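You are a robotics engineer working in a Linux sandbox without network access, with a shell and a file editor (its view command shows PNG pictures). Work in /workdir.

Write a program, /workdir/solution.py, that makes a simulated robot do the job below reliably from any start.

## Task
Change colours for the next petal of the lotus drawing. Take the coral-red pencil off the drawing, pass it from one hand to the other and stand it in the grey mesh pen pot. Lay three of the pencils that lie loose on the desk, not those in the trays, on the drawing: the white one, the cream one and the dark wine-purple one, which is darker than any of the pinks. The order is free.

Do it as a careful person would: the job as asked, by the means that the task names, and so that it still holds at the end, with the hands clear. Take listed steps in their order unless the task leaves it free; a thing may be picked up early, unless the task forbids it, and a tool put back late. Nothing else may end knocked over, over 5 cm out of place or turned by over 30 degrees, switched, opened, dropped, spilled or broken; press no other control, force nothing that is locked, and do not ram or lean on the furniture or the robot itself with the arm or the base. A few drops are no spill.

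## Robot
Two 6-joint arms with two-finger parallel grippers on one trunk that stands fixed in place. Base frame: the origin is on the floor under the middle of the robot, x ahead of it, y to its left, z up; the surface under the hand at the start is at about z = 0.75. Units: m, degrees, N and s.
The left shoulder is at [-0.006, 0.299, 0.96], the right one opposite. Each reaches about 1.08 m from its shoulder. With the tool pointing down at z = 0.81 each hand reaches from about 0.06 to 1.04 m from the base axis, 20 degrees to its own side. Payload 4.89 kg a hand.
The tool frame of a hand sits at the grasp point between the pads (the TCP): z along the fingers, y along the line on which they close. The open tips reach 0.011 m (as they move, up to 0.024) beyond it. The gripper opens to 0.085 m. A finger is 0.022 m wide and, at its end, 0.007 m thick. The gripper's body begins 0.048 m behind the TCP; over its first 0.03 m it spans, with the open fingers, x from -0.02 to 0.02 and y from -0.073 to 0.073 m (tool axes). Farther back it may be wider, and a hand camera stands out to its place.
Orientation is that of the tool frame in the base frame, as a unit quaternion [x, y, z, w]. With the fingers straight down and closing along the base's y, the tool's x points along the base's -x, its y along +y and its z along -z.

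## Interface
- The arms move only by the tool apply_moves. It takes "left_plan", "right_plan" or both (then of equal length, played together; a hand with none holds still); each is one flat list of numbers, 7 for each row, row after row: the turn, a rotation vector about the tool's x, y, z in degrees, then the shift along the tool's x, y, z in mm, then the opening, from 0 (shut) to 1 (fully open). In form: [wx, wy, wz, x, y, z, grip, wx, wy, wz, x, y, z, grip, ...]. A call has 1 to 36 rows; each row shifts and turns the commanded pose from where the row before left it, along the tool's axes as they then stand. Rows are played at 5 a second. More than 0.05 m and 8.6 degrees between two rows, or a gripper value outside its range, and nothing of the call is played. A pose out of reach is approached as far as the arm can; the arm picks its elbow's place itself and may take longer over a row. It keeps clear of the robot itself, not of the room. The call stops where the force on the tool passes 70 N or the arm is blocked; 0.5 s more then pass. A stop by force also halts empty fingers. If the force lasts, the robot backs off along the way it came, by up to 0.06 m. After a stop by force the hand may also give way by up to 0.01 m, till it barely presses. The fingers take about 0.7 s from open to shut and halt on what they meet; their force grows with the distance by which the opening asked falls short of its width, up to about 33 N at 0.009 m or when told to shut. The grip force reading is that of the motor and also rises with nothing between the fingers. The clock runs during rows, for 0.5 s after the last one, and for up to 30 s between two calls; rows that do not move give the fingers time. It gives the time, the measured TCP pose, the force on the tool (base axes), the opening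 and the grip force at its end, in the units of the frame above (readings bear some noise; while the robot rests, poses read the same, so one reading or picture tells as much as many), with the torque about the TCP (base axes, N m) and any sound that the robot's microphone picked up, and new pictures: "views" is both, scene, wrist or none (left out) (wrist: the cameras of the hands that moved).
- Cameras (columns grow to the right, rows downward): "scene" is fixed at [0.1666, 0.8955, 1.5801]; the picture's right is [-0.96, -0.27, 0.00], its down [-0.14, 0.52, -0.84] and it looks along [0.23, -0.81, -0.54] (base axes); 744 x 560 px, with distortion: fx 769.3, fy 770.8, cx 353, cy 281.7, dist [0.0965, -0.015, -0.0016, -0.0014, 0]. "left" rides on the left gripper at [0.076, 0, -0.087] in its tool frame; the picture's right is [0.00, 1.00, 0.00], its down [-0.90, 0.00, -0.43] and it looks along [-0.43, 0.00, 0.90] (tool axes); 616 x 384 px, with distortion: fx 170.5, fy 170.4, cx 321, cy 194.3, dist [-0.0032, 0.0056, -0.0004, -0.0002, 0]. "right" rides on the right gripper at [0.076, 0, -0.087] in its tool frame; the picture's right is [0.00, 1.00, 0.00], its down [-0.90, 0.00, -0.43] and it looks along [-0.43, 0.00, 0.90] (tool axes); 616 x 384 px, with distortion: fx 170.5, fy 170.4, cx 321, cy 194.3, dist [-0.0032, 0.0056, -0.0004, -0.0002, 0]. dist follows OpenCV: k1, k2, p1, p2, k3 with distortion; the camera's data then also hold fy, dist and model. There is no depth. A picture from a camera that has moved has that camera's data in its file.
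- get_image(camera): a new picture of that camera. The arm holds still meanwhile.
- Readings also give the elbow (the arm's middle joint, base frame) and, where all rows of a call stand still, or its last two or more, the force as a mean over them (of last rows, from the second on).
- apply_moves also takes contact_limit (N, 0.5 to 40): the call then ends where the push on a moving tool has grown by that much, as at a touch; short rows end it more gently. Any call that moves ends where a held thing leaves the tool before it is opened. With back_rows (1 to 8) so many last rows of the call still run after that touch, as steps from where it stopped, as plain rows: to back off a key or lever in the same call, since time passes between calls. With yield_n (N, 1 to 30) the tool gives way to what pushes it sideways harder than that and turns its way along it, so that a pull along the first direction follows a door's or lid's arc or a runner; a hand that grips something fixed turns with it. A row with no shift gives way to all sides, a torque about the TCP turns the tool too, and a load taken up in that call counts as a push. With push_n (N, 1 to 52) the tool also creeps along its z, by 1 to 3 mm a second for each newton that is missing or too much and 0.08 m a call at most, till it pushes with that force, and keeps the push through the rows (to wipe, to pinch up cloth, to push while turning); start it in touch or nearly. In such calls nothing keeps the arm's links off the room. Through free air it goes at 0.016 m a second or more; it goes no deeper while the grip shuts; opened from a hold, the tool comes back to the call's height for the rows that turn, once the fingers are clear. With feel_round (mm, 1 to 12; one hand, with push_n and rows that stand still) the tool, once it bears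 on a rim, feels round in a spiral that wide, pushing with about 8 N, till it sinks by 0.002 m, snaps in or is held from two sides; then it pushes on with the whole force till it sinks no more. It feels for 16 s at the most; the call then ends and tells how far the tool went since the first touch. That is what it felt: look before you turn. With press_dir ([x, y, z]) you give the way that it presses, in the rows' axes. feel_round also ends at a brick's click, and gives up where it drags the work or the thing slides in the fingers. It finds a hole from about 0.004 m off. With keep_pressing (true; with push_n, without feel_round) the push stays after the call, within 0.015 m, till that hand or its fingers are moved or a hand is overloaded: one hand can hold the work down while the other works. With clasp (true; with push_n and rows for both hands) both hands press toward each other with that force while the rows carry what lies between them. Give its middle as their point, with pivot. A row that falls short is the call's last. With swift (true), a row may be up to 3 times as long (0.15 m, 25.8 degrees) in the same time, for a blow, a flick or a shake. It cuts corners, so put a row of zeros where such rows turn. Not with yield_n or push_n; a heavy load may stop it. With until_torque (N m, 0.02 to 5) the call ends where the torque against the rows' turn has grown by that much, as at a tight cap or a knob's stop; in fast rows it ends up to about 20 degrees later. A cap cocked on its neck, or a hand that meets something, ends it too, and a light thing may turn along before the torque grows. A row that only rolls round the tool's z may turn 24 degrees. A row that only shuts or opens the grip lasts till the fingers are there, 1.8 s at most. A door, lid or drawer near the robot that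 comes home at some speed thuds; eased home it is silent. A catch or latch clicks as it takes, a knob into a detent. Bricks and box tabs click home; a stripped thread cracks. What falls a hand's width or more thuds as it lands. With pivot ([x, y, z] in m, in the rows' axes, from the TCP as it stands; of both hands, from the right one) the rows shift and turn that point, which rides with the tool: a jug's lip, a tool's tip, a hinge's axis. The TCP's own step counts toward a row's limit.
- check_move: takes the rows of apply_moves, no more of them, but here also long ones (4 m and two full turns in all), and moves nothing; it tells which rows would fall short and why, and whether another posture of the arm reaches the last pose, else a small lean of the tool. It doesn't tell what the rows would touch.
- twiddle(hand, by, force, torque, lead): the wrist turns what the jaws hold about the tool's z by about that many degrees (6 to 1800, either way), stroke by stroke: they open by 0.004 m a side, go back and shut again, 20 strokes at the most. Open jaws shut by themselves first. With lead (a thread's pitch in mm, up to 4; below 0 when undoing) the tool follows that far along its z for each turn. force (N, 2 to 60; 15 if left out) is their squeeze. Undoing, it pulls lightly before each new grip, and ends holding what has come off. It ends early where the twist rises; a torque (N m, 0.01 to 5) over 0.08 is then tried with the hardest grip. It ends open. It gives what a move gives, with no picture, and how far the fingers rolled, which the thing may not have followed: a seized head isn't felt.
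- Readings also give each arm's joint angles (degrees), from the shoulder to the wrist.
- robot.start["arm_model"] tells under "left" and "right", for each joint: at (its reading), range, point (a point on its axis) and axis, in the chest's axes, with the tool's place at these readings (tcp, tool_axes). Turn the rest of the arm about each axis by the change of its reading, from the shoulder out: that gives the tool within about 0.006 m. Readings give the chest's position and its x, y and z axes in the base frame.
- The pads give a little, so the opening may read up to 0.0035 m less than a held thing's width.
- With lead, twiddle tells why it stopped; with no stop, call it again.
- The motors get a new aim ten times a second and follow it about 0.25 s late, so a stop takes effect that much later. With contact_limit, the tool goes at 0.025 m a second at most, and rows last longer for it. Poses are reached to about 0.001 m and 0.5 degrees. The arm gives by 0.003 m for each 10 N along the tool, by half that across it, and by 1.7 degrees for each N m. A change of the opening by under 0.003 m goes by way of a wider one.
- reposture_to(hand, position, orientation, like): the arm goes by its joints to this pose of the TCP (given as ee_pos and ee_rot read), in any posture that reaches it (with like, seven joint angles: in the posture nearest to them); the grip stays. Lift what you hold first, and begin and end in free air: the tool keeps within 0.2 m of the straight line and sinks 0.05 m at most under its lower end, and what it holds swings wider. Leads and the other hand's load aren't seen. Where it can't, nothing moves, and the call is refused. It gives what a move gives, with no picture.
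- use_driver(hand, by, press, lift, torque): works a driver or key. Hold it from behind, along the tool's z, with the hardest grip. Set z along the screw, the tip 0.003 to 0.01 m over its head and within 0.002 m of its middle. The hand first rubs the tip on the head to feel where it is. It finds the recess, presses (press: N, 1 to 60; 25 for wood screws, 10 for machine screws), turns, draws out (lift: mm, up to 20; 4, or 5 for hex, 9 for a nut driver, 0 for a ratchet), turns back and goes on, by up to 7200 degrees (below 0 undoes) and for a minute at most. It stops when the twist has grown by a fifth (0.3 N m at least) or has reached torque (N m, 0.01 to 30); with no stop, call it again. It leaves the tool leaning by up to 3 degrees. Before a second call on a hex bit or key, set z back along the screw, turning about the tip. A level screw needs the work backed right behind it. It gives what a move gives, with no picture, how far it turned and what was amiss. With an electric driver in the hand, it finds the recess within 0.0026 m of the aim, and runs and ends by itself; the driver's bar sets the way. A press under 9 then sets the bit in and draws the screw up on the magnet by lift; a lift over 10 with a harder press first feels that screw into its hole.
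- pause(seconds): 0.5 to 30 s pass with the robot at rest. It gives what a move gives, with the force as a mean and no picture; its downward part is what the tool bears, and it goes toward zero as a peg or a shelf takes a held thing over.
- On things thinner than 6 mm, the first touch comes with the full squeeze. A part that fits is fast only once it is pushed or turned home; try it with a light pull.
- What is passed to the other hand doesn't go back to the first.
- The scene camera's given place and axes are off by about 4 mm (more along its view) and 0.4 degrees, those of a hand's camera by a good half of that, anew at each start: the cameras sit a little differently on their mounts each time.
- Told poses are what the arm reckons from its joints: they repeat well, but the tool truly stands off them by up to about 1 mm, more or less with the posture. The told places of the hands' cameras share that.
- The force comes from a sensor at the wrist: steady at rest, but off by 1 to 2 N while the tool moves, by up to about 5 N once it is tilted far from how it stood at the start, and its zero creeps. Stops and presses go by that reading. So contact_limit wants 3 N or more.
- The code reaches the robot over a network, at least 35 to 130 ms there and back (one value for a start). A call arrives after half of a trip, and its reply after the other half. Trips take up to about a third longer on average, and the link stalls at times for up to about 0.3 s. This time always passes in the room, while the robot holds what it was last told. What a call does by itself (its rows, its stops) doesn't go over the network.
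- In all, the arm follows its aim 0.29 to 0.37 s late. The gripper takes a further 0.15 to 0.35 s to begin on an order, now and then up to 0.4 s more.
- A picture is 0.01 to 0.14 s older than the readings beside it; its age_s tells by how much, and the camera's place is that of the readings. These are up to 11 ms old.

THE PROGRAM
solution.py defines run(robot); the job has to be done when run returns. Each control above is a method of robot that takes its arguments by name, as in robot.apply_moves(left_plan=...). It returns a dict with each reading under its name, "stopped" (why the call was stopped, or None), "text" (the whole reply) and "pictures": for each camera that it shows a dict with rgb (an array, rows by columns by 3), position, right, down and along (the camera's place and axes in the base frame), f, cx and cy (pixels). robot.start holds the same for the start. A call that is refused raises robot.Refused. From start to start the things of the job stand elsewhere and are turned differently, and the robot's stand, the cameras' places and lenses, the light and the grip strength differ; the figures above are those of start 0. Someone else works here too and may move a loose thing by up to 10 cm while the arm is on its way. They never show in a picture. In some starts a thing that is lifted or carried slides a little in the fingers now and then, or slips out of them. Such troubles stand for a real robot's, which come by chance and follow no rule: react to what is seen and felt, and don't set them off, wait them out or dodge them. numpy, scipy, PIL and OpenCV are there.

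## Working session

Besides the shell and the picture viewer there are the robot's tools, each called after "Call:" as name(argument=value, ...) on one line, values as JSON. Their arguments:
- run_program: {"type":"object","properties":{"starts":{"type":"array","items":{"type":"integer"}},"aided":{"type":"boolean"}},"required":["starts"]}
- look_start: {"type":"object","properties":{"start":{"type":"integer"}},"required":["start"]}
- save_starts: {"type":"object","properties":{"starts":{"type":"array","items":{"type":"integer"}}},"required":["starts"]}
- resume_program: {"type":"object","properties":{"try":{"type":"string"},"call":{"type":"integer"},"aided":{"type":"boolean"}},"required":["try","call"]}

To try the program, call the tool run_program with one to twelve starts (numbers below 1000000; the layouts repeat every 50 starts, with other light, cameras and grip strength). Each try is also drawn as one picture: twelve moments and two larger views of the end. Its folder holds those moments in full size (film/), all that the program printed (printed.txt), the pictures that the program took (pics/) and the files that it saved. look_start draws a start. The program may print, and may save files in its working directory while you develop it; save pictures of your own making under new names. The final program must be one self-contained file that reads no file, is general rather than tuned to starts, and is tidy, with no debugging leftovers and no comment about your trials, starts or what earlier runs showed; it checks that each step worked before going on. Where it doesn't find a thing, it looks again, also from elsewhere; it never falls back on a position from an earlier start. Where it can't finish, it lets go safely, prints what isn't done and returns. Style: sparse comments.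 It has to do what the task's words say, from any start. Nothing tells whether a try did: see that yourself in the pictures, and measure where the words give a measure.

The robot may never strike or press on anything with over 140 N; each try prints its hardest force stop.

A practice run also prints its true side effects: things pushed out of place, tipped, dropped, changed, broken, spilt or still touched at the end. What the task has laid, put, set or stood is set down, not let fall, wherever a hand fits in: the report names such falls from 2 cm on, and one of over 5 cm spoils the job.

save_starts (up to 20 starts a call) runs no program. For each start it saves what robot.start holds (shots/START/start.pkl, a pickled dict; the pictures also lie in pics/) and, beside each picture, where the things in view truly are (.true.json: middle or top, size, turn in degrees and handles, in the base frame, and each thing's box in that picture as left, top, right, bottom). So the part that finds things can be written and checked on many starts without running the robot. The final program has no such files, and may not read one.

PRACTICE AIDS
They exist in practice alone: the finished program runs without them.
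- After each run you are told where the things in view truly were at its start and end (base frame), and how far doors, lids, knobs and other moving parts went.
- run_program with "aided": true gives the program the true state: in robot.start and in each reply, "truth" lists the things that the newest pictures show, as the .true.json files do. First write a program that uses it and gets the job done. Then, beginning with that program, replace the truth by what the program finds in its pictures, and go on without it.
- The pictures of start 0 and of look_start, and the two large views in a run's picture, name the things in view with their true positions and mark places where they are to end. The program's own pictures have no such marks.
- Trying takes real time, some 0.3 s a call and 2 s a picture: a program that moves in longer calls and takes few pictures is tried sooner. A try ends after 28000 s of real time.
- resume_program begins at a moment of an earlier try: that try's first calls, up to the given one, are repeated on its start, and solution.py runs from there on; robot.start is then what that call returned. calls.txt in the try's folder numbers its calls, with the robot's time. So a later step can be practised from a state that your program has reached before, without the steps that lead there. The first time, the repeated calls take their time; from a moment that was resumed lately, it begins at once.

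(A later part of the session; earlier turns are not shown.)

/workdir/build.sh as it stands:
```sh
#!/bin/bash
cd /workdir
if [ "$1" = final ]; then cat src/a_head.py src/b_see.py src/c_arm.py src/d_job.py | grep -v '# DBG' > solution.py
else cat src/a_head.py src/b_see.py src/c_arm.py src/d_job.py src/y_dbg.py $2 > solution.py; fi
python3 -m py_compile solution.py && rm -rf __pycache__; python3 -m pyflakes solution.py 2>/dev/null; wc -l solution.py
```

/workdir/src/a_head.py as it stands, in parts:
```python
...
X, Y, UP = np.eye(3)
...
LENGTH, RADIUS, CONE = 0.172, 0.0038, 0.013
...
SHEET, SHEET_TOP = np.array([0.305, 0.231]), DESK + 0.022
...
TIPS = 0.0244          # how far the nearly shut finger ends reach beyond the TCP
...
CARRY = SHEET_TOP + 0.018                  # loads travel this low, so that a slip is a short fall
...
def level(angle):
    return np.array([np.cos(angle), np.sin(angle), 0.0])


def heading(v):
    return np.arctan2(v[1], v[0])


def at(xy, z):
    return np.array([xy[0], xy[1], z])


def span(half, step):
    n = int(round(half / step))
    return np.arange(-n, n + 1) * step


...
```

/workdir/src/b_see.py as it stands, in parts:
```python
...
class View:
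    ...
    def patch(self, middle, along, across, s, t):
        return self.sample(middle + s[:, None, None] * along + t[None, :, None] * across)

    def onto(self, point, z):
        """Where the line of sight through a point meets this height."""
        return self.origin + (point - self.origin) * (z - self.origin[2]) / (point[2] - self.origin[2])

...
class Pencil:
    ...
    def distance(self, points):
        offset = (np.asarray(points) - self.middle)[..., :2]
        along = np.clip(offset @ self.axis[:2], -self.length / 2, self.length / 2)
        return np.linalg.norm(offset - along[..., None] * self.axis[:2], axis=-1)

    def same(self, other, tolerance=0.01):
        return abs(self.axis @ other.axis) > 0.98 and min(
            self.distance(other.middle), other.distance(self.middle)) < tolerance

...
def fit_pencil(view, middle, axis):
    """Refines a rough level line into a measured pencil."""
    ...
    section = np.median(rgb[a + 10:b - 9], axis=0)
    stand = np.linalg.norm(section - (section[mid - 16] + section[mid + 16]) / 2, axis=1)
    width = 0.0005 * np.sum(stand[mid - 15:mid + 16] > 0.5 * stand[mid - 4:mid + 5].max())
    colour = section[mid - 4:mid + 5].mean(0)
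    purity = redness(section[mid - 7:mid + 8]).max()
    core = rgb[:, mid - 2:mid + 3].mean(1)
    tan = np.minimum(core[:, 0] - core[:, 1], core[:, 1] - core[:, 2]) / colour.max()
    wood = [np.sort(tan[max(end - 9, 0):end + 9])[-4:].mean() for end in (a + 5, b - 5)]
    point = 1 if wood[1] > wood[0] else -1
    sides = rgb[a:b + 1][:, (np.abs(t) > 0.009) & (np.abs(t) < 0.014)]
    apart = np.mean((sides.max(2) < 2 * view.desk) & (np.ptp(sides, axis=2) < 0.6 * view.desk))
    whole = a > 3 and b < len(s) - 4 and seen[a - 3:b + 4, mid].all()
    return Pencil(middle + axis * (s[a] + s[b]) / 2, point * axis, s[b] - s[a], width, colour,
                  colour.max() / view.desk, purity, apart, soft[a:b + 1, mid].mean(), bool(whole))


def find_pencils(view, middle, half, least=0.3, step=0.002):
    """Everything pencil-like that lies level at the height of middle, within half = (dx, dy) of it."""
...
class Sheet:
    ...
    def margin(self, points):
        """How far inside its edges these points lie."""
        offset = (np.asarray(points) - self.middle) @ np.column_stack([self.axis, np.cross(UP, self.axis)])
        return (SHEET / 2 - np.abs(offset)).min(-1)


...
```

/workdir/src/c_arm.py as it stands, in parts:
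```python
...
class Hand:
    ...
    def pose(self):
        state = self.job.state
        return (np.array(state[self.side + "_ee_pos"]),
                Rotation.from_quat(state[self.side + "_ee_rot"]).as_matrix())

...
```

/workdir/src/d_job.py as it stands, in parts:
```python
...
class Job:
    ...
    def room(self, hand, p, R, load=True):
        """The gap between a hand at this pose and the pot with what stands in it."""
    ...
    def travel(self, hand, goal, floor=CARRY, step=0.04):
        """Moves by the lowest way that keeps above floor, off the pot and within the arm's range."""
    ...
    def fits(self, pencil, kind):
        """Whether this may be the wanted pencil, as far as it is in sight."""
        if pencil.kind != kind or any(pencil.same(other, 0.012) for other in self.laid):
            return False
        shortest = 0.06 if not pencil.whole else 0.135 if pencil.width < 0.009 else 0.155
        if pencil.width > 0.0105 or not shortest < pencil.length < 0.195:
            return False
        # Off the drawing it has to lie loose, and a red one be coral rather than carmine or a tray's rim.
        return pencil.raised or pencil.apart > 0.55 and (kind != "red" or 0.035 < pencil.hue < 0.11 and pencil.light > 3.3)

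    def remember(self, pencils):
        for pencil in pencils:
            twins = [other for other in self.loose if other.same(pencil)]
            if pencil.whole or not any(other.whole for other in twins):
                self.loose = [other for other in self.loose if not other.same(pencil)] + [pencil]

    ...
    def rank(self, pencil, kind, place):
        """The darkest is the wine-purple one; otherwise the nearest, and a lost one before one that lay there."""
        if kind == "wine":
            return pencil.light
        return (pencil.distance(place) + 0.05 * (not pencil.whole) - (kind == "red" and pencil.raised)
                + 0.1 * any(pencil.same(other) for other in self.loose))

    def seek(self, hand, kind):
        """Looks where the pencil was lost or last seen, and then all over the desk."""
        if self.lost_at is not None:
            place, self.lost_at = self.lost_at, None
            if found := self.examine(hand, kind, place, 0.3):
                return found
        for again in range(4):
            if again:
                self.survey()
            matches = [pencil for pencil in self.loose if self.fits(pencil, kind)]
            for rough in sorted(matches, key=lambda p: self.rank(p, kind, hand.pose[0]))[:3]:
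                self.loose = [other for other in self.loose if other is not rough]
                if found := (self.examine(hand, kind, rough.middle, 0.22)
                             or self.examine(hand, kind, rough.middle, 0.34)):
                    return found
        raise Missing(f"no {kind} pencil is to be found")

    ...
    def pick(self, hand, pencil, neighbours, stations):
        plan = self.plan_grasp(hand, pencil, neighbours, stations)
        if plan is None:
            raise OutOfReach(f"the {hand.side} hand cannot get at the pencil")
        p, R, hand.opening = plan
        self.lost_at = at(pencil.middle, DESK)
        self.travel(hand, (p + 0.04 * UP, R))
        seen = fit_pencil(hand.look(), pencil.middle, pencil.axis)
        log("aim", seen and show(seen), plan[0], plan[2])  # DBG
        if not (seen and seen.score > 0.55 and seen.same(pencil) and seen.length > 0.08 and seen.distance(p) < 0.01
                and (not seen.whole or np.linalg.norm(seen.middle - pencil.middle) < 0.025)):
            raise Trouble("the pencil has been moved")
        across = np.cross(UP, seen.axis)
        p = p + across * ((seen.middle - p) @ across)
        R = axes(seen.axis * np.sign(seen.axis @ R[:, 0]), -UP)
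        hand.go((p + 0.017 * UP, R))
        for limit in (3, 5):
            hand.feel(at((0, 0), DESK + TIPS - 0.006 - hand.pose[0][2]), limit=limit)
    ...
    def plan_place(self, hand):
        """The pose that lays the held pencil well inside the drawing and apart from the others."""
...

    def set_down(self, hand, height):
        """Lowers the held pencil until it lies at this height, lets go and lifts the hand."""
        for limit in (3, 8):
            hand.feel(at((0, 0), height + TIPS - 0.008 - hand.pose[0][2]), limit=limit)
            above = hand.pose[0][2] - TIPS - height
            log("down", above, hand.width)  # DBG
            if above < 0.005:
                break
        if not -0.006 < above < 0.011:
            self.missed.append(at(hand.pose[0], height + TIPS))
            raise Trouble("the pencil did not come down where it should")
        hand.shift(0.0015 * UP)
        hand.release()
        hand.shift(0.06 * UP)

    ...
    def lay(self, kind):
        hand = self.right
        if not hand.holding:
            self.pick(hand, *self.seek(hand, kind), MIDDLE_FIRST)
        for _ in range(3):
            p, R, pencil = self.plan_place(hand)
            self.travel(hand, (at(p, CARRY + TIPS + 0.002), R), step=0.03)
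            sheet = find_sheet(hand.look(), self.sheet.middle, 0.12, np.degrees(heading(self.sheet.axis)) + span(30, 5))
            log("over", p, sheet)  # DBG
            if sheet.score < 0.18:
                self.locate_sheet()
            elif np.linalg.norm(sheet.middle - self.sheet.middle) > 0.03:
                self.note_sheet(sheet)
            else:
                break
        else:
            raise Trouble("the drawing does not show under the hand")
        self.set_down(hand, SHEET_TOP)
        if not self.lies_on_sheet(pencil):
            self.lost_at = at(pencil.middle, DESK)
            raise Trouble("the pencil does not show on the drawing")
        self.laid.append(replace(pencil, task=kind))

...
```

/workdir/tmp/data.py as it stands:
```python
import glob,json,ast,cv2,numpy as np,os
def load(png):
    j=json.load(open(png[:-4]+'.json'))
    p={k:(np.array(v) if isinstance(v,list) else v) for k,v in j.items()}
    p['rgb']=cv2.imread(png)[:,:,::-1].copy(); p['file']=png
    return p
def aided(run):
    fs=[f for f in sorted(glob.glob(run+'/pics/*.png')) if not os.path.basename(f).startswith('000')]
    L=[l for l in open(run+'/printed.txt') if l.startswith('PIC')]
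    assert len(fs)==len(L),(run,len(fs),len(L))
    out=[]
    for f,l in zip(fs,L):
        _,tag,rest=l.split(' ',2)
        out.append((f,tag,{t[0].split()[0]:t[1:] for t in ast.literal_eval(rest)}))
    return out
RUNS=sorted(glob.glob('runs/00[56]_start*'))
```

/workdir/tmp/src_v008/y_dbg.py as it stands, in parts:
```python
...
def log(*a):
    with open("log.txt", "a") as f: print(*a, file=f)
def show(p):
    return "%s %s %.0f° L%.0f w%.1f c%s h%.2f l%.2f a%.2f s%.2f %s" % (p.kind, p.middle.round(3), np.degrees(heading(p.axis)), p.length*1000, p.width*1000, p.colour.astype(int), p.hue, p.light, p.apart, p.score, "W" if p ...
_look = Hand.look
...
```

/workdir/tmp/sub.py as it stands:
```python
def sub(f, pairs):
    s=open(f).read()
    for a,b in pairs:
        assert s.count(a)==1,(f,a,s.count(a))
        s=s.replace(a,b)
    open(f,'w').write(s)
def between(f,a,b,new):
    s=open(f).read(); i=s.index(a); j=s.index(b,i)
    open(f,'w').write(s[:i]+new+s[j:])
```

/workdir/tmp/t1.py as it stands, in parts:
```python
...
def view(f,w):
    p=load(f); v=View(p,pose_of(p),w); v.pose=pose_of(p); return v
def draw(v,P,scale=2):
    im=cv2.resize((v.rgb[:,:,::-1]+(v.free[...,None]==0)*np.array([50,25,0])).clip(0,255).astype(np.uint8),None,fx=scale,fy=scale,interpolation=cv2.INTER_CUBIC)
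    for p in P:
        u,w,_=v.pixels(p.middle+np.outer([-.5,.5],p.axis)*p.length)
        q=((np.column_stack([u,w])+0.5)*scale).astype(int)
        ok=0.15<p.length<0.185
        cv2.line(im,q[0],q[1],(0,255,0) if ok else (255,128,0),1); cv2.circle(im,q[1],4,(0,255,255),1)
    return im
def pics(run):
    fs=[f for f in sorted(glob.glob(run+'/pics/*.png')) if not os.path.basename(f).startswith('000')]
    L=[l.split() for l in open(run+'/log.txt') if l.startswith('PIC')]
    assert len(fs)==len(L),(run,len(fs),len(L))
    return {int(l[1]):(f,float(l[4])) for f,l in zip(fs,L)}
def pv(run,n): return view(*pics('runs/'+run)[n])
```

View /workdir/tmp/a.png

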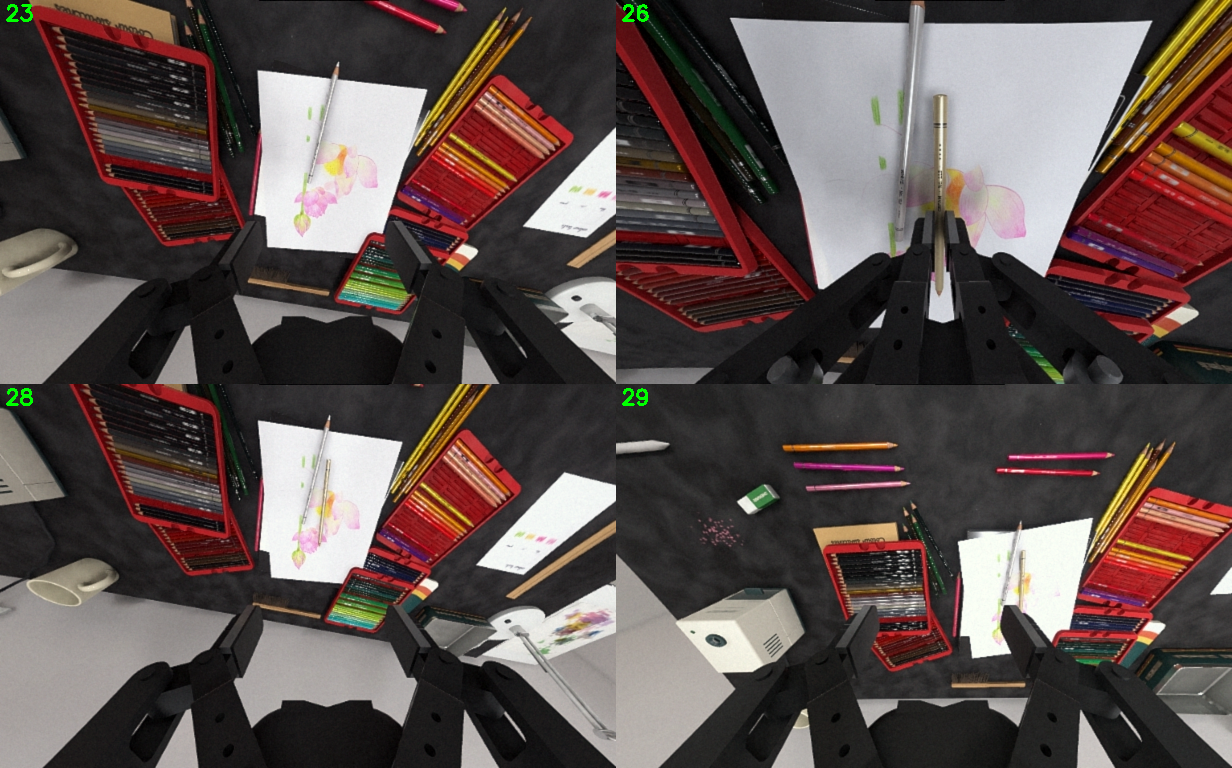

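```bash
cd /workdir && cat > tmp/t13.py <<'EOF'
from t1 import *
def show(p):
    return "%s %s %.0f° L%.0f w%.1f c%s h%.2f l%.2f a%.2f s%.2f %s" % (p.kind, p.middle.round(3), np.degrees(heading(p.axis)), p.length*1000, p.width*1000, p.colour.astype(int), p.hue, p.light, p.apart, p.score, "W" if p.whole else "part")
sheet=Sheet(np.array([0.896,-0.172,0.772]),level(np.radians(10)),1)
ims=[]
for n in (23,26,28):
    v=pv('010_start7',n); print(n,v.desk)
    for z in (0.754,0.776):
      for p in find_pencils(v,np.array([0.85,-0.19,z]),(0.2,0.2)):
        if sheet.margin(v.onto(p.middle,0.776))>0: print('  ',z,show(p))
    p=fit_pencil(v,np.array([0.816,-0.21,0.776]),level(0.02)); print(' fit',p and show(p))
    rgb,seen=v.patch(np.array([0.816,-0.21,0.776]),Y,X,span(0.02,0.00025),span(0.11,0.00025)); ims.append(rgb[:,:,::-1].clip(0,255).astype(np.uint8))
cv2.imwrite('tmp/a.png',np.vstack(ims))
EOF
python3 tmp/t13.py
```

```text
23 38.908203125
   0.754 pale [ 0.888 -0.213  0.754] -0° L246 w6.5 c[187 186 170] h-16.54 l4.81 a0.00 s0.58 part
   0.754 pale [ 0.971 -0.208  0.754] 9° L129 w8.0 c[223 206 166] h-2.46 l5.74 a0.00 s0.65 W
   0.776 pale [ 0.855 -0.214  0.776] -180° L260 w6.5 c[182 180 171] h-5.79 l4.68 a0.07 s0.62 part
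   0.776 pale [ 0.954 -0.209  0.776] 9° L126 w7.5 c[220 208 166] h-3.66 l5.66 a0.00 s0.66 W
 fit pale [ 0.839 -0.213  0.776] -179° L225 w6.0 c[177 176 172] h-1.86 l4.57 a0.08 s0.64 part
26 32.6337890625
   0.754 pale [ 0.956 -0.159  0.754] 10° L108 w13.5 c[144 132 106] h-2.08 l4.43 a0.52 s0.76 W
   0.754 pale [ 0.785 -0.219  0.754] 179° L112 w7.0 c[126 125 127] h1.70 l3.91 a0.09 s0.75 part
   0.776 pale [ 0.933 -0.164  0.776] 11° L87 w12.0 c[144 132 107] h-2.09 l4.43 a0.62 s0.85 W
   0.776 pale [ 0.783 -0.212  0.776] -176° L92 w6.5 c[147 148 149] h1.26 l4.59 a0.09 s0.66 part
 fit pale [ 0.791 -0.213  0.776] -177° L105 w7.0 c[143 144 144] h0.11 l4.44 a0.07 s0.52 part
28 41.68001174926758
   0.754 pale [ 0.839 -0.213  0.754] 178° L228 w5.0 c[192 191 183] h-4.88 l4.62 a0.07 s0.62 part
   0.754 pale [ 0.863 -0.18   0.754] 10° L172 w4.5 c[190 174 151] h-1.44 l4.58 a0.00 s0.74 W
   0.754 pale [ 0.962 -0.209  0.754] 9° L136 w8.0 c[224 212 174] h-3.23 l5.39 a0.00 s0.61 W
   0.754 pale [ 0.83  -0.198  0.754] 7° L62 w12.5 c[225 221 215] h-1.90 l5.40 a0.00 s0.56 W
   0.776 pale [ 0.833 -0.213  0.776] 179° L218 w5.0 c[192 190 183] h-3.47 l4.61 a0.09 s0.66 part
   0.776 pale [ 0.858 -0.182  0.776] 11° L162 w4.5 c[193 176 151] h-1.57 l4.63 a0.00 s0.75 W
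   0.776 pale [ 0.951 -0.209  0.776] 9° L129 w7.5 c[224 213 174] h-3.21 l5.40 a0.00 s0.63 W
   0.776 pale [ 0.827 -0.198  0.776] 7° L54 w13.0 c[225 221 213] h-2.34 l5.40 a0.00 s0.59 W
   0.776 other [ 0.997 -0.047  0.776] -4° L156 w4.5 c[65 57 56] h-0.19 l1.58 a0.36 s0.47 W
 fit pale [ 0.835 -0.213  0.776] 179° L220 w4.5 c[189 186 183] h-1.73 l4.54 a0.08 s0.68 W
```

View /workdir/tmp/a.png

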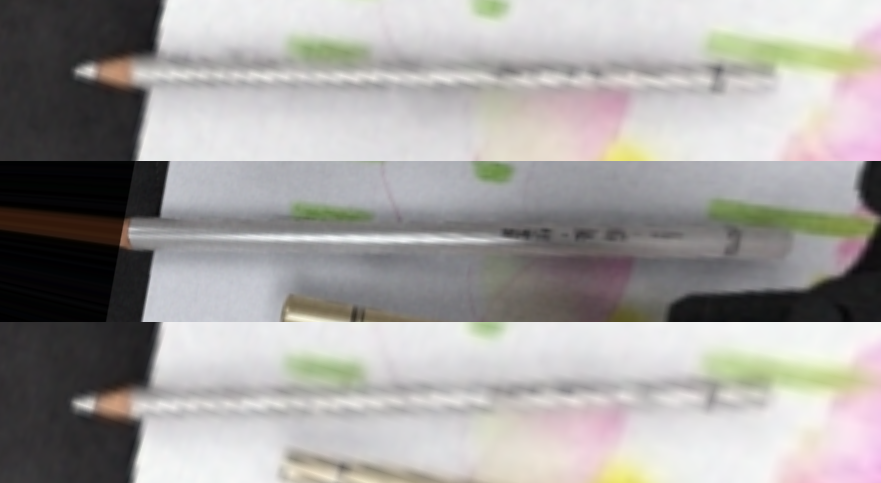

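```bash
cd /workdir && cat > tmp/t14.py <<'EOF'
from t1 import *
def show(p):
    return "%s %s %.0f° L%.0f w%.1f c%s h%.2f l%.2f a%.2f s%.2f %s" % (p.kind, p.middle.round(3), np.degrees(heading(p.axis)), p.length*1000, p.width*1000, p.colour.astype(int), p.hue, p.light, p.apart, p.score, "W" if p.whole else "part")
N=0
for run in sorted(glob.glob('runs/00[789]_*')+glob.glob('runs/010_*')):
    st=int(run.split('start')[1]); T={}
    for j in glob.glob(f'shots/{st}/pics/*.true.json'):
        for t in json.load(open(j))['things']: T[t['name'].split()[0]]=t
    if 'neon' not in T: continue
    dx=T['neon']['centre'][0]-0.829; dy=T['neon']['centre'][1]+0.215
    sheet=Sheet(np.array([0.846+dx,-0.122+dy,0.772]),level(np.radians(10)),1)
    last=0
    for l in open(run+'/log.txt'):
        if l.startswith('PIC'): last=int(l.split()[1])
        if l.startswith('over') or "INJECT ['lay'" in l: break
    for n,(f,w) in list(pics(run).items())[:last-1]:
        v=view(f,w)
        if w<0.08 or np.linalg.norm((v.origin-sheet.middle)[:2])>0.35: continue
        N+=1
        for p in find_pencils(v,at(sheet.middle,0.754),(0.22,0.2)):
            r=v.onto(p.middle,0.776)
            if sheet.margin(r)<=0: continue
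            p=fit_pencil(v,r,p.axis)
            if p and p.score>0.55 and p.length>0.12 and p.kind!='other' and p.distance(T['neon']['centre'])>0.01 and p.width<0.0105: p.middle-=[dx,dy,0]; print(run[9:],n,show(p))
print(N)
EOF
python3 tmp/t14.py | cut -c1-130 | tail -50
```

```text
start0 3 pale [ 0.907 -0.159  0.776] 10° L122 w7.5 c[221 200 164] h-1.63 l5.87 a0.00 s0.70 W
start0 8 pale [ 0.901 -0.159  0.776] 9° L134 w7.0 c[192 185 139] h-6.71 l5.94 a0.00 s0.69 W
start1 4 pale [ 0.911 -0.157  0.776] 9° L122 w8.5 c[183 165 135] h-1.66 l6.39 a0.00 s0.67 W
start10 7 pale [ 0.903 -0.158  0.776] 10° L132 w7.5 c[189 177 138] h-3.16 l5.93 a0.00 s0.71 W
start13 4 pale [ 0.91  -0.159  0.776] 10° L122 w8.0 c[207 186 151] h-1.57 l6.07 a0.00 s0.67 W
start13 8 pale [ 0.903 -0.161  0.776] 9° L132 w7.0 c[188 178 136] h-4.38 l5.93 a0.00 s0.68 W
start17 3 pale [ 0.908 -0.161  0.776] 10° L122 w8.5 c[223 204 168] h-1.89 l5.53 a0.00 s0.63 W
start17 8 pale [ 0.901 -0.161  0.776] 10° L135 w7.5 c[168 159 122] h-3.90 l6.15 a0.00 s0.72 W
start24 13 pale [ 0.898 -0.159  0.776] 10° L132 w7.5 c[191 179 140] h-3.31 l6.15 a0.00 s0.72 W
start3 7 pale [ 0.902 -0.16   0.776] 10° L132 w7.0 c[166 159 121] h-5.68 l6.29 a0.00 s0.71 W
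start5 7 pale [ 0.91  -0.16   0.776] 9° L120 w7.5 c[224 207 163] h-2.67 l5.97 a0.00 s0.70 W
start6 6 pale [ 0.902 -0.158  0.776] 10° L132 w7.0 c[187 181 139] h-6.52 l5.87 a0.00 s0.73 W
start8 3 pale [ 0.907 -0.162  0.776] 9° L134 w8.0 c[231 221 182] h-4.06 l5.22 a0.00 s0.60 W
start8 7 pale [ 0.905 -0.163  0.776] 9° L132 w7.5 c[206 195 155] h-3.36 l5.85 a0.00 s0.67 W
start10 44 pale [ 0.901 -0.157  0.776] 9° L134 w7.5 c[212 202 164] h-3.77 l5.42 a0.00 s0.66 W
start10 50 pale [ 0.902 -0.157  0.776] 9° L132 w8.0 c[243 236 191] h-6.38 l5.20 a0.00 s0.59 W
start21 7 pale [ 0.904 -0.162  0.776] 10° L130 w7.5 c[190 178 137] h-3.21 l6.14 a0.00 s0.70 W
start4 6 pale [ 0.901 -0.161  0.776] 10° L132 w7.0 c[157 149 116] h-4.32 l6.19 a0.00 s0.70 W
start7 3 pale [ 0.907 -0.16   0.776] 10° L122 w9.5 c[217 201 166] h-2.19 l5.38 a0.00 s0.62 W
start7 7 pale [ 0.907 -0.158  0.776] 9° L122 w7.5 c[173 160 125] h-2.70 l6.27 a0.00 s0.74 W
start21 4 pale [ 0.9   -0.161  0.776] 10° L129 w8.0 c[233 219 180] h-2.76 l4.93 a0.00 s0.57 W
start21 7 pale [ 0.902 -0.163  0.776] 10° L130 w7.0 c[201 188 147] h-3.21 l6.03 a0.00 s0.71 W
start7 4 red [0.948 0.005 0.776] -5° L156 w10.0 c[120  75  77] h0.04 l2.96 a0.34 s0.56 W
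start7 7 pale [ 0.9   -0.159  0.776] 9° L134 w7.0 c[187 180 136] h-6.30 l5.81 a0.00 s0.72 W
81
```

```bash
cd /workdir && PYTHONPATH=tmp python3 - <<'EOF'
from sub import *
f='src/d_job.py'
sub('src/b_see.py',[
('''    point = 1 if wood[1] > wood[0] else -1
''','''    point = 1 if wood[1] > wood[0] else -1
    if middle[2] > SHEET_TOP and s[b] - s[a] > LENGTH + 0.015 and max(wood) > 0.07:
        # Its line runs on into a stroke of the drawing, so only the point counts.
        n = int(LENGTH / (s[1] - s[0]))
        a, b = (b - n, b) if point > 0 else (a, a + n)
'''),
])
between(f,"        shortest = 0.06 if","    def remember(",'''        shortest = 0.06 if not pencil.whole else 0.155 if pencil.raised or pencil.width > 0.0085 else 0.135
        # Coral is told from carmine and from the trays' rims by its hue and brightness.
        return (pencil.width < 0.0105 and shortest < pencil.length < 0.195 and (pencil.raised or pencil.apart > 0.55)
                and (kind != "red" or 0.03 < pencil.hue < 0.11 and pencil.light > 3.3))

''')
sub(f,[
("seen and seen.score > 0.55 and seen.same(pencil) and","seen and seen.score > 0.45 and seen.same(pencil) and"),
('''            for rough in sorted(matches, key=lambda p: self.rank(p, kind, hand.pose[0]))[:3]:''',
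 '''            matches.sort(key=lambda p: (p.raised != (kind == "red"), self.rank(p, kind, hand.pose[0])))
            for rough in matches[:3]:'''),
])
EOF
python3 tmp/t13.py | grep -i "fit\|0.776 pale"
python3 tmp/mkfault.py "{7:[('lay',1,0.92),('lay',3,0.6)],9:[('hand_over',1,0.3),('lay',1,0.97),('lay',3,0.8)],11:[('stand',1,0.9),('lay',1,0.75),('lay',4,0.9)],16:[('hand_over',1,0.15),('stand',1,0.15),('lay',2,0.4)]}" && ./build.sh dev tmp/fault.py
```

```text
   0.776 pale [ 0.811 -0.214  0.776] -180° L171 w6.5 c[182 180 171] h-5.79 l4.68 a0.11 s0.63 W
   0.776 pale [ 0.954 -0.209  0.776] 9° L126 w7.5 c[220 208 166] h-3.66 l5.66 a0.00 s0.66 W
 fit pale [ 0.812 -0.213  0.776] -179° L171 w6.0 c[177 176 172] h-1.86 l4.57 a0.11 s0.69 W
   0.776 pale [ 0.933 -0.164  0.776] 11° L87 w12.0 c[144 132 107] h-2.09 l4.43 a0.62 s0.85 W
   0.776 pale [ 0.783 -0.212  0.776] -176° L92 w6.5 c[147 148 149] h1.26 l4.59 a0.09 s0.66 part
 fit pale [ 0.791 -0.213  0.776] -177° L105 w7.0 c[143 144 144] h0.11 l4.44 a0.07 s0.52 part
   0.776 pale [ 0.81  -0.212  0.776] 179° L171 w5.0 c[192 190 183] h-3.47 l4.61 a0.11 s0.64 part
   0.776 pale [ 0.858 -0.182  0.776] 11° L162 w4.5 c[193 176 151] h-1.57 l4.63 a0.00 s0.75 W
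   0.776 pale [ 0.951 -0.209  0.776] 9° L129 w7.5 c[224 213 174] h-3.21 l5.40 a0.00 s0.63 W
   0.776 pale [ 0.827 -0.198  0.776] 7° L54 w13.0 c[225 221 213] h-2.34 l5.40 a0.00 s0.59 W
 fit pale [ 0.81  -0.213  0.776] 179° L171 w4.5 c[189 186 183] h-1.73 l4.54 a0.11 s0.69 W
1161 solution.py
```

Call:
run_program(starts=[7,9,11,16])

```text
start 7: the program ran to its end; ended at 218 s after 137 calls; force stops 0; side effects: none; picture: runs/011_start7/film.png
truly, at the start (base frame, m): neon coral pencil middle [0.879, -0.265, 0.776], turned -104.0 degrees; pen pot middle [0.386, 0.179, 0.799], turned -109.0 degrees; white pencil middle [0.429, -0.456, 0.754], turned -66.0 degrees; lotus drawing middle [0.896, -0.172, 0.772], its own corners [[0.726, -0.084, 0.772], [0.766, -0.312, 0.772], [1.066, -0.26, 0.772], [1.026, -0.032, 0.772]], 100% lying open; cream pencil middle [0.506, -0.04, 0.754], turned -95.0 degrees; mulberry pencil middle [0.42, -0.009, 0.754], turned 54.0 degrees; pumpkin pencil middle [0.717, 0.09, 0.757], turned -104.0 degrees; blush pencil middle [0.725, 0.089, 0.757], turned -104.0 degrees; amber pencil middle [0.706, -0.01, 0.754], turned -12.0 degrees; burnt umber pencil middle [0.702, -0.026, 0.754], turned -12.0 degrees; peach pencil middle [0.733, 0.086, 0.757], turned -104.0 degrees; salmon pencil middle [0.741, 0.084, 0.757], turned -104.0 degrees; lemon yellow pencil middle [0.707, -0.045, 0.754], turned -11.0 degrees; sunflower pencil middle [0.713, -0.037, 0.754], turned -11.0 degrees; yellow ochre pencil middle [0.727, -0.023, 0.754], turned -12.0 degrees; jasmine yellow pencil middle [0.788, 0.072, 0.757], turned -104.0 degrees
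truly, at the end (base frame, m): neon coral pencil middle [0.385, 0.194, 0.826], turned -85.0 degrees; pen pot middle [0.386, 0.178, 0.799], turned -109.0 degrees; white pencil middle [0.872, -0.178, 0.776], turned 10.0 degrees; lotus drawing middle [0.896, -0.172, 0.772], its own corners [[0.726, -0.085, 0.772], [0.766, -0.312, 0.772], [1.066, -0.259, 0.772], [1.026, -0.032, 0.772]], 100% lying open; cream pencil middle [0.871, -0.218, 0.776], turned -170.0 degrees; mulberry pencil middle [0.864, -0.138, 0.776], turned 10.0 degrees; tangerine pencil middle [0.626, -0.496, 0.754], turned -88.0 degrees; magenta pencil middle [0.652, -0.488, 0.754], turned -91.0 degrees; binder clip's jaw middle [0.701, 0.541, 0.766], turned to -0.0 degrees (shut 0.0, open 40.0); rose pink pencil middle [0.678, -0.48, 0.754], turned -87.0 degrees; binder clip middle [0.697, 0.538, 0.757], turned -60.0 degrees
truly, parts that move: binder clip's jaw turns from 0 (shut) to 40 (open) degrees: -0 at the start, -0 to -0 on the way, -0 at the end; sketchbook cover turns from 0 (shut) to 185 (open) degrees: -0 at the start, -0 to -0 on the way, -0 at the end; swatch book cover turns from 0 (shut) to 185 (open) degrees: -0 at the start, -0 to -0 on the way, -0 at the end
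Trying again: the pencil slipped out of the right hand.
Trying again: the pencil slipped out of the right hand.

start 9: the program ran to its end; ended at 249 s after 153 calls; force stops 0; side effects: none; picture: runs/011_start9/film.png
truly, at the start (base frame, m): neon coral pencil middle [0.829, -0.265, 0.776], turned -104.0 degrees; pen pot middle [0.536, 0.382, 0.799], turned 37.0 degrees; white pencil middle [0.322, -0.232, 0.754], turned -144.0 degrees; lotus drawing middle [0.846, -0.172, 0.772], its own corners [[0.676, -0.084, 0.772], [0.716, -0.312, 0.772], [1.016, -0.259, 0.772], [0.976, -0.032, 0.772]], 100% lying open; cream pencil middle [0.34, 0.028, 0.754], turned -111.0 degrees; mulberry pencil middle [0.488, -0.212, 0.754], turned -63.0 degrees; pumpkin pencil middle [0.667, 0.09, 0.757], turned -104.0 degrees; blush pencil middle [0.675, 0.089, 0.757], turned -104.0 degrees; peach pencil middle [0.683, 0.086, 0.757], turned -104.0 degrees; salmon pencil middle [0.691, 0.085, 0.757], turned -104.0 degrees; jet black pencil middle [0.739, -0.466, 0.768], turned 93.0 degrees; peat pencil middle [0.747, -0.465, 0.768], turned 93.0 degrees; iron grey pencil middle [0.755, -0.465, 0.768], turned 93.0 degrees; soot pencil middle [0.763, -0.464, 0.768], turned 93.0 degrees; rose pink pencil middle [0.628, -0.48, 0.754], turned -87.0 degrees; onyx pencil middle [0.771, -0.463, 0.768], turned 93.0 degrees
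truly, at the end (base frame, m): neon coral pencil middle [0.533, 0.397, 0.826], turned -87.0 degrees; pen pot middle [0.537, 0.381, 0.799], turned 37.0 degrees; white pencil middle [0.823, -0.177, 0.776], turned -170.0 degrees; lotus drawing middle [0.846, -0.172, 0.772], its own corners [[0.676, -0.085, 0.772], [0.716, -0.312, 0.772], [1.016, -0.259, 0.772], [0.977, -0.032, 0.772]], 100% lying open; cream pencil middle [0.815, -0.149, 0.776], turned -170.0 degrees; mulberry pencil middle [0.824, -0.218, 0.776], turned 10.0 degrees; tangerine pencil middle [0.576, -0.496, 0.754], turned -88.0 degrees; magenta pencil middle [0.602, -0.488, 0.754], turned -91.0 degrees; binder clip's jaw middle [0.651, 0.541, 0.766], turned to -0.0 degrees (shut 0.0, open 40.0); rose pink pencil middle [0.628, -0.48, 0.754], turned -87.0 degrees; binder clip middle [0.646, 0.538, 0.757], turned -60.0 degrees; eraser middle [0.65, -0.65, 0.756], turned -65.0 degrees; binder clip's jaw middle [0.69, 0.591, 0.766], turned to -0.0 degrees (shut 0.0, open 40.0); binder clip middle [0.691, 0.586, 0.757], turned 10.0 degrees
truly, parts that move: binder clip's jaw turns from 0 (shut) to 40 (open) degrees: -0 at the start, -0 to -0 on the way, -0 at the end; binder clip's jaw turns from 0 (shut) to 40 (open) degrees: -0 at the start, -0 to -0 on the way, -0 at the end; binder clip's jaw turns from 0 (shut) to 40 (open) degrees: -0 at the start, -0 to -0 on the way, -0 at the end; sketchbook cover turns from 0 (shut) to 185 (open) degrees: -0 at the start, -0 to -0 on the way, -0 at the end
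Trying again: the pencil slipped out of the right hand.
Trying again: the pencil slipped out of the right hand.
Trying again: the pencil slipped out of the right hand.

start 11: the program ran to its end; ended at 267 s after 161 calls; force stops 0; side effects: none; picture: runs/011_start11/film.png
truly, at the start (base frame, m): neon coral pencil middle [0.879, -0.165, 0.776], turned -104.0 degrees; pen pot middle [0.564, 0.492, 0.799], turned -148.0 degrees; white pencil middle [0.514, -0.334, 0.754], turned -66.0 degrees; lotus drawing middle [0.896, -0.072, 0.772], its own corners [[0.726, 0.016, 0.772], [0.766, -0.212, 0.772], [1.066, -0.16, 0.772], [1.026, 0.068, 0.772]], 100% lying open; cream pencil middle [0.538, 0.137, 0.754], turned 126.0 degrees; mulberry pencil middle [0.376, 0.035, 0.754], turned 62.0 degrees; fuchsia pencil middle [0.636, -0.056, 0.754], turned -89.0 degrees; carmine pencil middle [0.657, -0.07, 0.754], turned -92.0 degrees
truly, at the end (base frame, m): neon coral pencil middle [0.563, 0.508, 0.826], turned -91.0 degrees; pen pot middle [0.564, 0.491, 0.799], turned -148.0 degrees; white pencil middle [0.866, -0.075, 0.776], turned 7.0 degrees; lotus drawing middle [0.896, -0.073, 0.772], its own corners [[0.726, 0.015, 0.772], [0.766, -0.213, 0.772], [1.066, -0.161, 0.772], [1.027, 0.067, 0.772]], 100% lying open; cream pencil middle [0.86, -0.047, 0.776], turned 10.0 degrees; mulberry pencil middle [0.87, -0.117, 0.776], turned 10.0 degrees; tangerine pencil middle [0.626, -0.396, 0.754], turned -88.0 degrees; blending stump middle [0.639, -0.71, 0.755], turned -82.0 degrees; eraser middle [0.7, -0.55, 0.756], turned -65.0 degrees; magenta pencil middle [0.652, -0.388, 0.754], turned -91.0 degrees; binder clip's jaw middle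 [0.701, 0.641, 0.766], turned to -0.0 degrees (shut 0.0, open 40.0)
truly, parts that move: binder clip's jaw turns from 0 (shut) to 40 (open) degrees: -0 at the start, -0 to -0 on the way, -0 at the end; binder clip's jaw turns from 0 (shut) to 40 (open) degrees: -0 at the start, -0 to -0 on the way, -0 at the end; binder clip's jaw turns from 0 (shut) to 40 (open) degrees: -0 at the start, -0 to -0 on the way, -0 at the end; sketchbook cover turns from 0 (shut) to 185 (open) degrees: -0 at the start, -0 to -0 on the way, -0 at the end; swatch book cover turns from 0 (shut) to 185 (open) degrees: -0 at the start, -0 to -0 on the way, -0 at the end
Trying again: the pencil slipped out of the left hand.
Trying again: the pencil slipped out of the right hand.
Trying again: the pencil slipped out of the right hand.

start 16: the program ran to its end; ended at 375 s after 232 calls; force stops 0; side effects: cream pencil was let fall 3 cm into its place; picture: runs/011_start16/film.png
truly, at the start (base frame, m): neon coral pencil middle [0.829, -0.265, 0.776], turned -104.0 degrees; pen pot middle [0.444, 0.187, 0.799], turned -60.0 degrees; white pencil middle [0.517, -0.337, 0.754], turned 113.0 degrees; lotus drawing middle [0.846, -0.172, 0.772], its own corners [[0.676, -0.084, 0.772], [0.716, -0.312, 0.772], [1.016, -0.26, 0.772], [0.976, -0.032, 0.772]], 100% lying open; cream pencil middle [0.53, 0.088, 0.754], turned -4.0 degrees; mulberry pencil middle [0.44, -0.147, 0.754], turned -4.0 degrees; rose pink pencil middle [0.628, -0.48, 0.754], turned -87.0 degrees; magenta pencil middle [0.602, -0.488, 0.754], turned -91.0 degrees; jet black pencil middle [0.739, -0.466, 0.768], turned 93.0 degrees; peat pencil middle [0.747, -0.465, 0.768], turned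 93.0 degrees; tangerine pencil middle [0.576, -0.496, 0.754], turned -88.0 degrees; iron grey pencil middle [0.755, -0.466, 0.768], turned 93.0 degrees; soot pencil middle [0.763, -0.464, 0.768], turned 93.0 degrees; onyx pencil middle [0.771, -0.463, 0.768], turned 93.0 degrees; swatch book cover middle [0.743, -0.494, 0.76], turned to -0.0 degrees (shut 0.0, open 185.0); charcoal pencil middle [0.779, -0.464, 0.768], turned 93.0 degrees
truly, at the end (base frame, m): neon coral pencil middle [0.443, 0.201, 0.826], turned -91.0 degrees; pen pot middle [0.444, 0.185, 0.799], turned -60.0 degrees; white pencil middle [0.817, -0.178, 0.776], turned -170.0 degrees; lotus drawing middle [0.846, -0.172, 0.772], its own corners [[0.676, -0.084, 0.772], [0.715, -0.312, 0.772], [1.016, -0.26, 0.772], [0.976, -0.032, 0.772]], 100% lying open; cream pencil middle [0.647, -0.035, 0.762], turned 1.0 degrees; mulberry pencil middle [0.821, -0.217, 0.776], turned 11.0 degrees; tangerine pencil middle [0.576, -0.496, 0.754], turned -88.0 degrees; magenta pencil middle [0.602, -0.488, 0.754], turned -91.0 degrees; binder clip's jaw middle [0.651, 0.541, 0.766], turned to -0.0 degrees (shut 0.0, open 40.0); rose pink pencil middle [0.628, -0.48, 0.754], turned -87.0 degrees; binder clip middle [0.647, 0.538, 0.757], turned -60.0 degrees; eraser middle [0.65, -0.65, 0.756], turned -65.0 degrees; binder clip's jaw middle [0.69, 0.591, 0.766], turned to -0.0 degrees (shut 0.0, open 40.0); binder clip middle [0.691, 0.586, 0.757], turned 10.0 degrees
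truly, parts that move: swatch book cover turns from 0 (shut) to 185 (open) degrees: -0 at the start, -0 to -0 on the way, -0 at the end; binder clip's jaw turns from 0 (shut) to 40 (open) degrees: -0 at the start, -0 to -0 on the way, -0 at the end; binder clip's jaw turns from 0 (shut) to 40 (open) degrees: -0 at the start, -0 to -0 on the way, -0 at the end; binder clip's jaw turns from 0 (shut) to 40 (open) degrees: -0 at the start, -0 to -0 on the way, -0 at the end; sketchbook cover turns from 0 (shut) to 185 (open) degrees: -0 at the start, -0 to -0 on the way, -0 at the end
Trying again: the pencil slipped out of the right hand.
Trying again: the pencil slipped out of the left hand.
Trying again: the pencil slipped out of the right hand.
Giving up: no pale pencil is to be found.
Giving up: no pale pencil is to be found.
Not done: the white or the cream pencil is not on the drawing.
```

```bash
cd /workdir && grep -v "^pot\|^locate" runs/011_start16/log.txt | cut -c1-140 | sed -n "/INJECT \['lay'/,\$p" | head -12; n=$(sed -n "/INJECT \['lay'/,\$p" runs/011_start16/log.txt | grep -m1 PIC | cut -d' ' -f2); cat > tmp/t15.py <<EOF
from t1 import *
def show(p):
    return "%s %s %.0f° L%.0f w%.1f c%s h%.2f l%.2f a%.2f s%.2f %s" % (p.kind, p.middle.round(3), np.degrees(heading(p.axis)), p.length*1000, p.width*1000, p.colour.astype(int), p.hue, p.light, p.apart, p.score, "W" if p.whole else "part")
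v=pv('011_start16',$n); P=find_pencils(v,np.array([0.65,-0.03,0.754]),(0.24,0.24))
for p in P:
    if p.kind=='pale': print(show(p))
cv2.imwrite('tmp/a.png',draw(v,[p for p in P if p.kind=='pale']))
EOF
python3 tmp/t15.py
```

```text
INJECT ['lay', 2, 0.4]
TROUBLE 181.3 the pencil slipped out of the right hand
PIC 30 right 186.4 0.0852 [ 0.6867 -0.0061  0.9631]
  near red [ 0.605 -0.163  0.754] 89° L147 w5.0 c[142  20  39] h0.16 l3.83 a0.99 s0.88 part False
  near red [0.804 0.155 0.754] -13° L147 w5.5 c[136  53  54] h0.01 l3.65 a0.50 s0.83 part False
  near red [0.654 0.095 0.754] -104° L178 w12.5 c[172  55  56] h0.01 l4.62 a0.42 s0.72 W False
  near pale [ 0.874 -0.213  0.776] 9° L84 w5.0 c[196 188 149] h-4.85 l5.26 a0.00 s0.80 W False
PIC 31 right 188.9 0.0852 [ 0.806  -0.1875  1.0617]
sheet Sheet(middle=array([ 0.841, -0.174,  0.772]), axis=array([0.9848, 0.1736, 0.    ]), score=0.9086232123916014)
PIC 32 right 191.7 0.0852 [ 0.7663 -0.3493  0.9938]
PIC 33 right 194.4 0.0852 [ 0.616  -0.35    0.9929]
PIC 34 right 196.8 0.0852 [ 0.4664 -0.3497  0.9935]
pale [ 0.646 -0.036  0.754] 1° L172 w4.0 c[178 162 132] h-1.91 l4.78 a0.26 s0.89 W
pale [ 0.811 -0.191  0.754] -169° L158 w8.5 c[166 155 145] h-0.93 l4.46 a0.00 s0.42 W
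pale [ 0.894 -0.225  0.754] 9° L88 w5.5 c[197 188 149] h-4.12 l5.31 a0.00 s0.78 W
```

View /workdir/tmp/a.png

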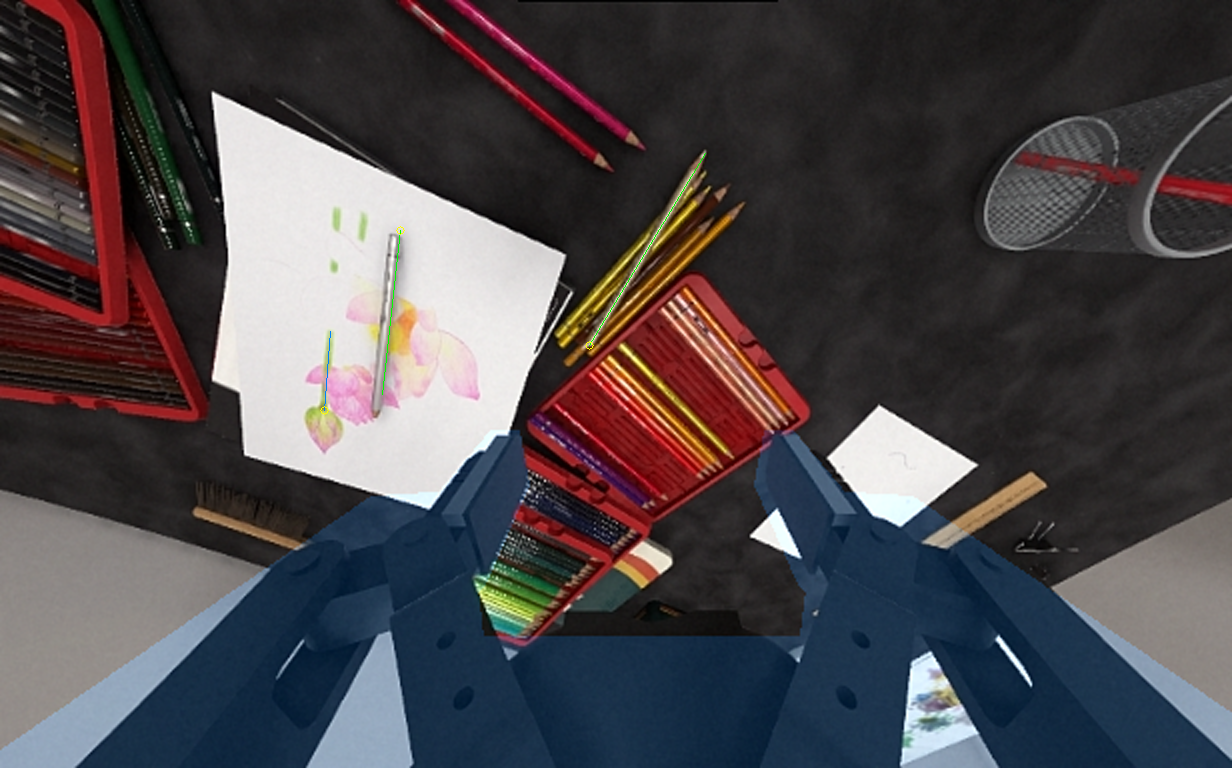

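```bash
cd /workdir && PYTHONPATH=tmp python3 - <<'EOF'
from sub import *
f='src/d_job.py'
sub(f,[
('''            p, R, pencil = self.plan_place(hand)
            self.travel(hand, (at(p, CARRY + TIPS + 0.002), R), step=0.03)
''','''            p, R, pencil = self.plan_place(hand)
            self.carry_in(hand, at(p, CARRY + TIPS + 0.002), R)
'''),
('''    def set_down(self''','''    def carry_in(self, hand, p, R):
        """Brings the load over the drawing by its near edge, not across the trays and heaps at its sides."""
        along, offset = self.sheet.axis, hand.pose[0] - p
        if abs(offset @ np.cross(UP, along)) > 0.08 and self.sheet.margin(hand.pose[0]) < 0:
            gate = p + along * min(offset @ along, -0.31)
            if self.room(hand, gate, R) > 0.015:
                self.travel(hand, (gate, R), step=0.03)
        self.travel(hand, (p, R), step=0.03)

    def set_down(self'''),
])
EOF
./build.sh dev
```

```text
1119 solution.py
```

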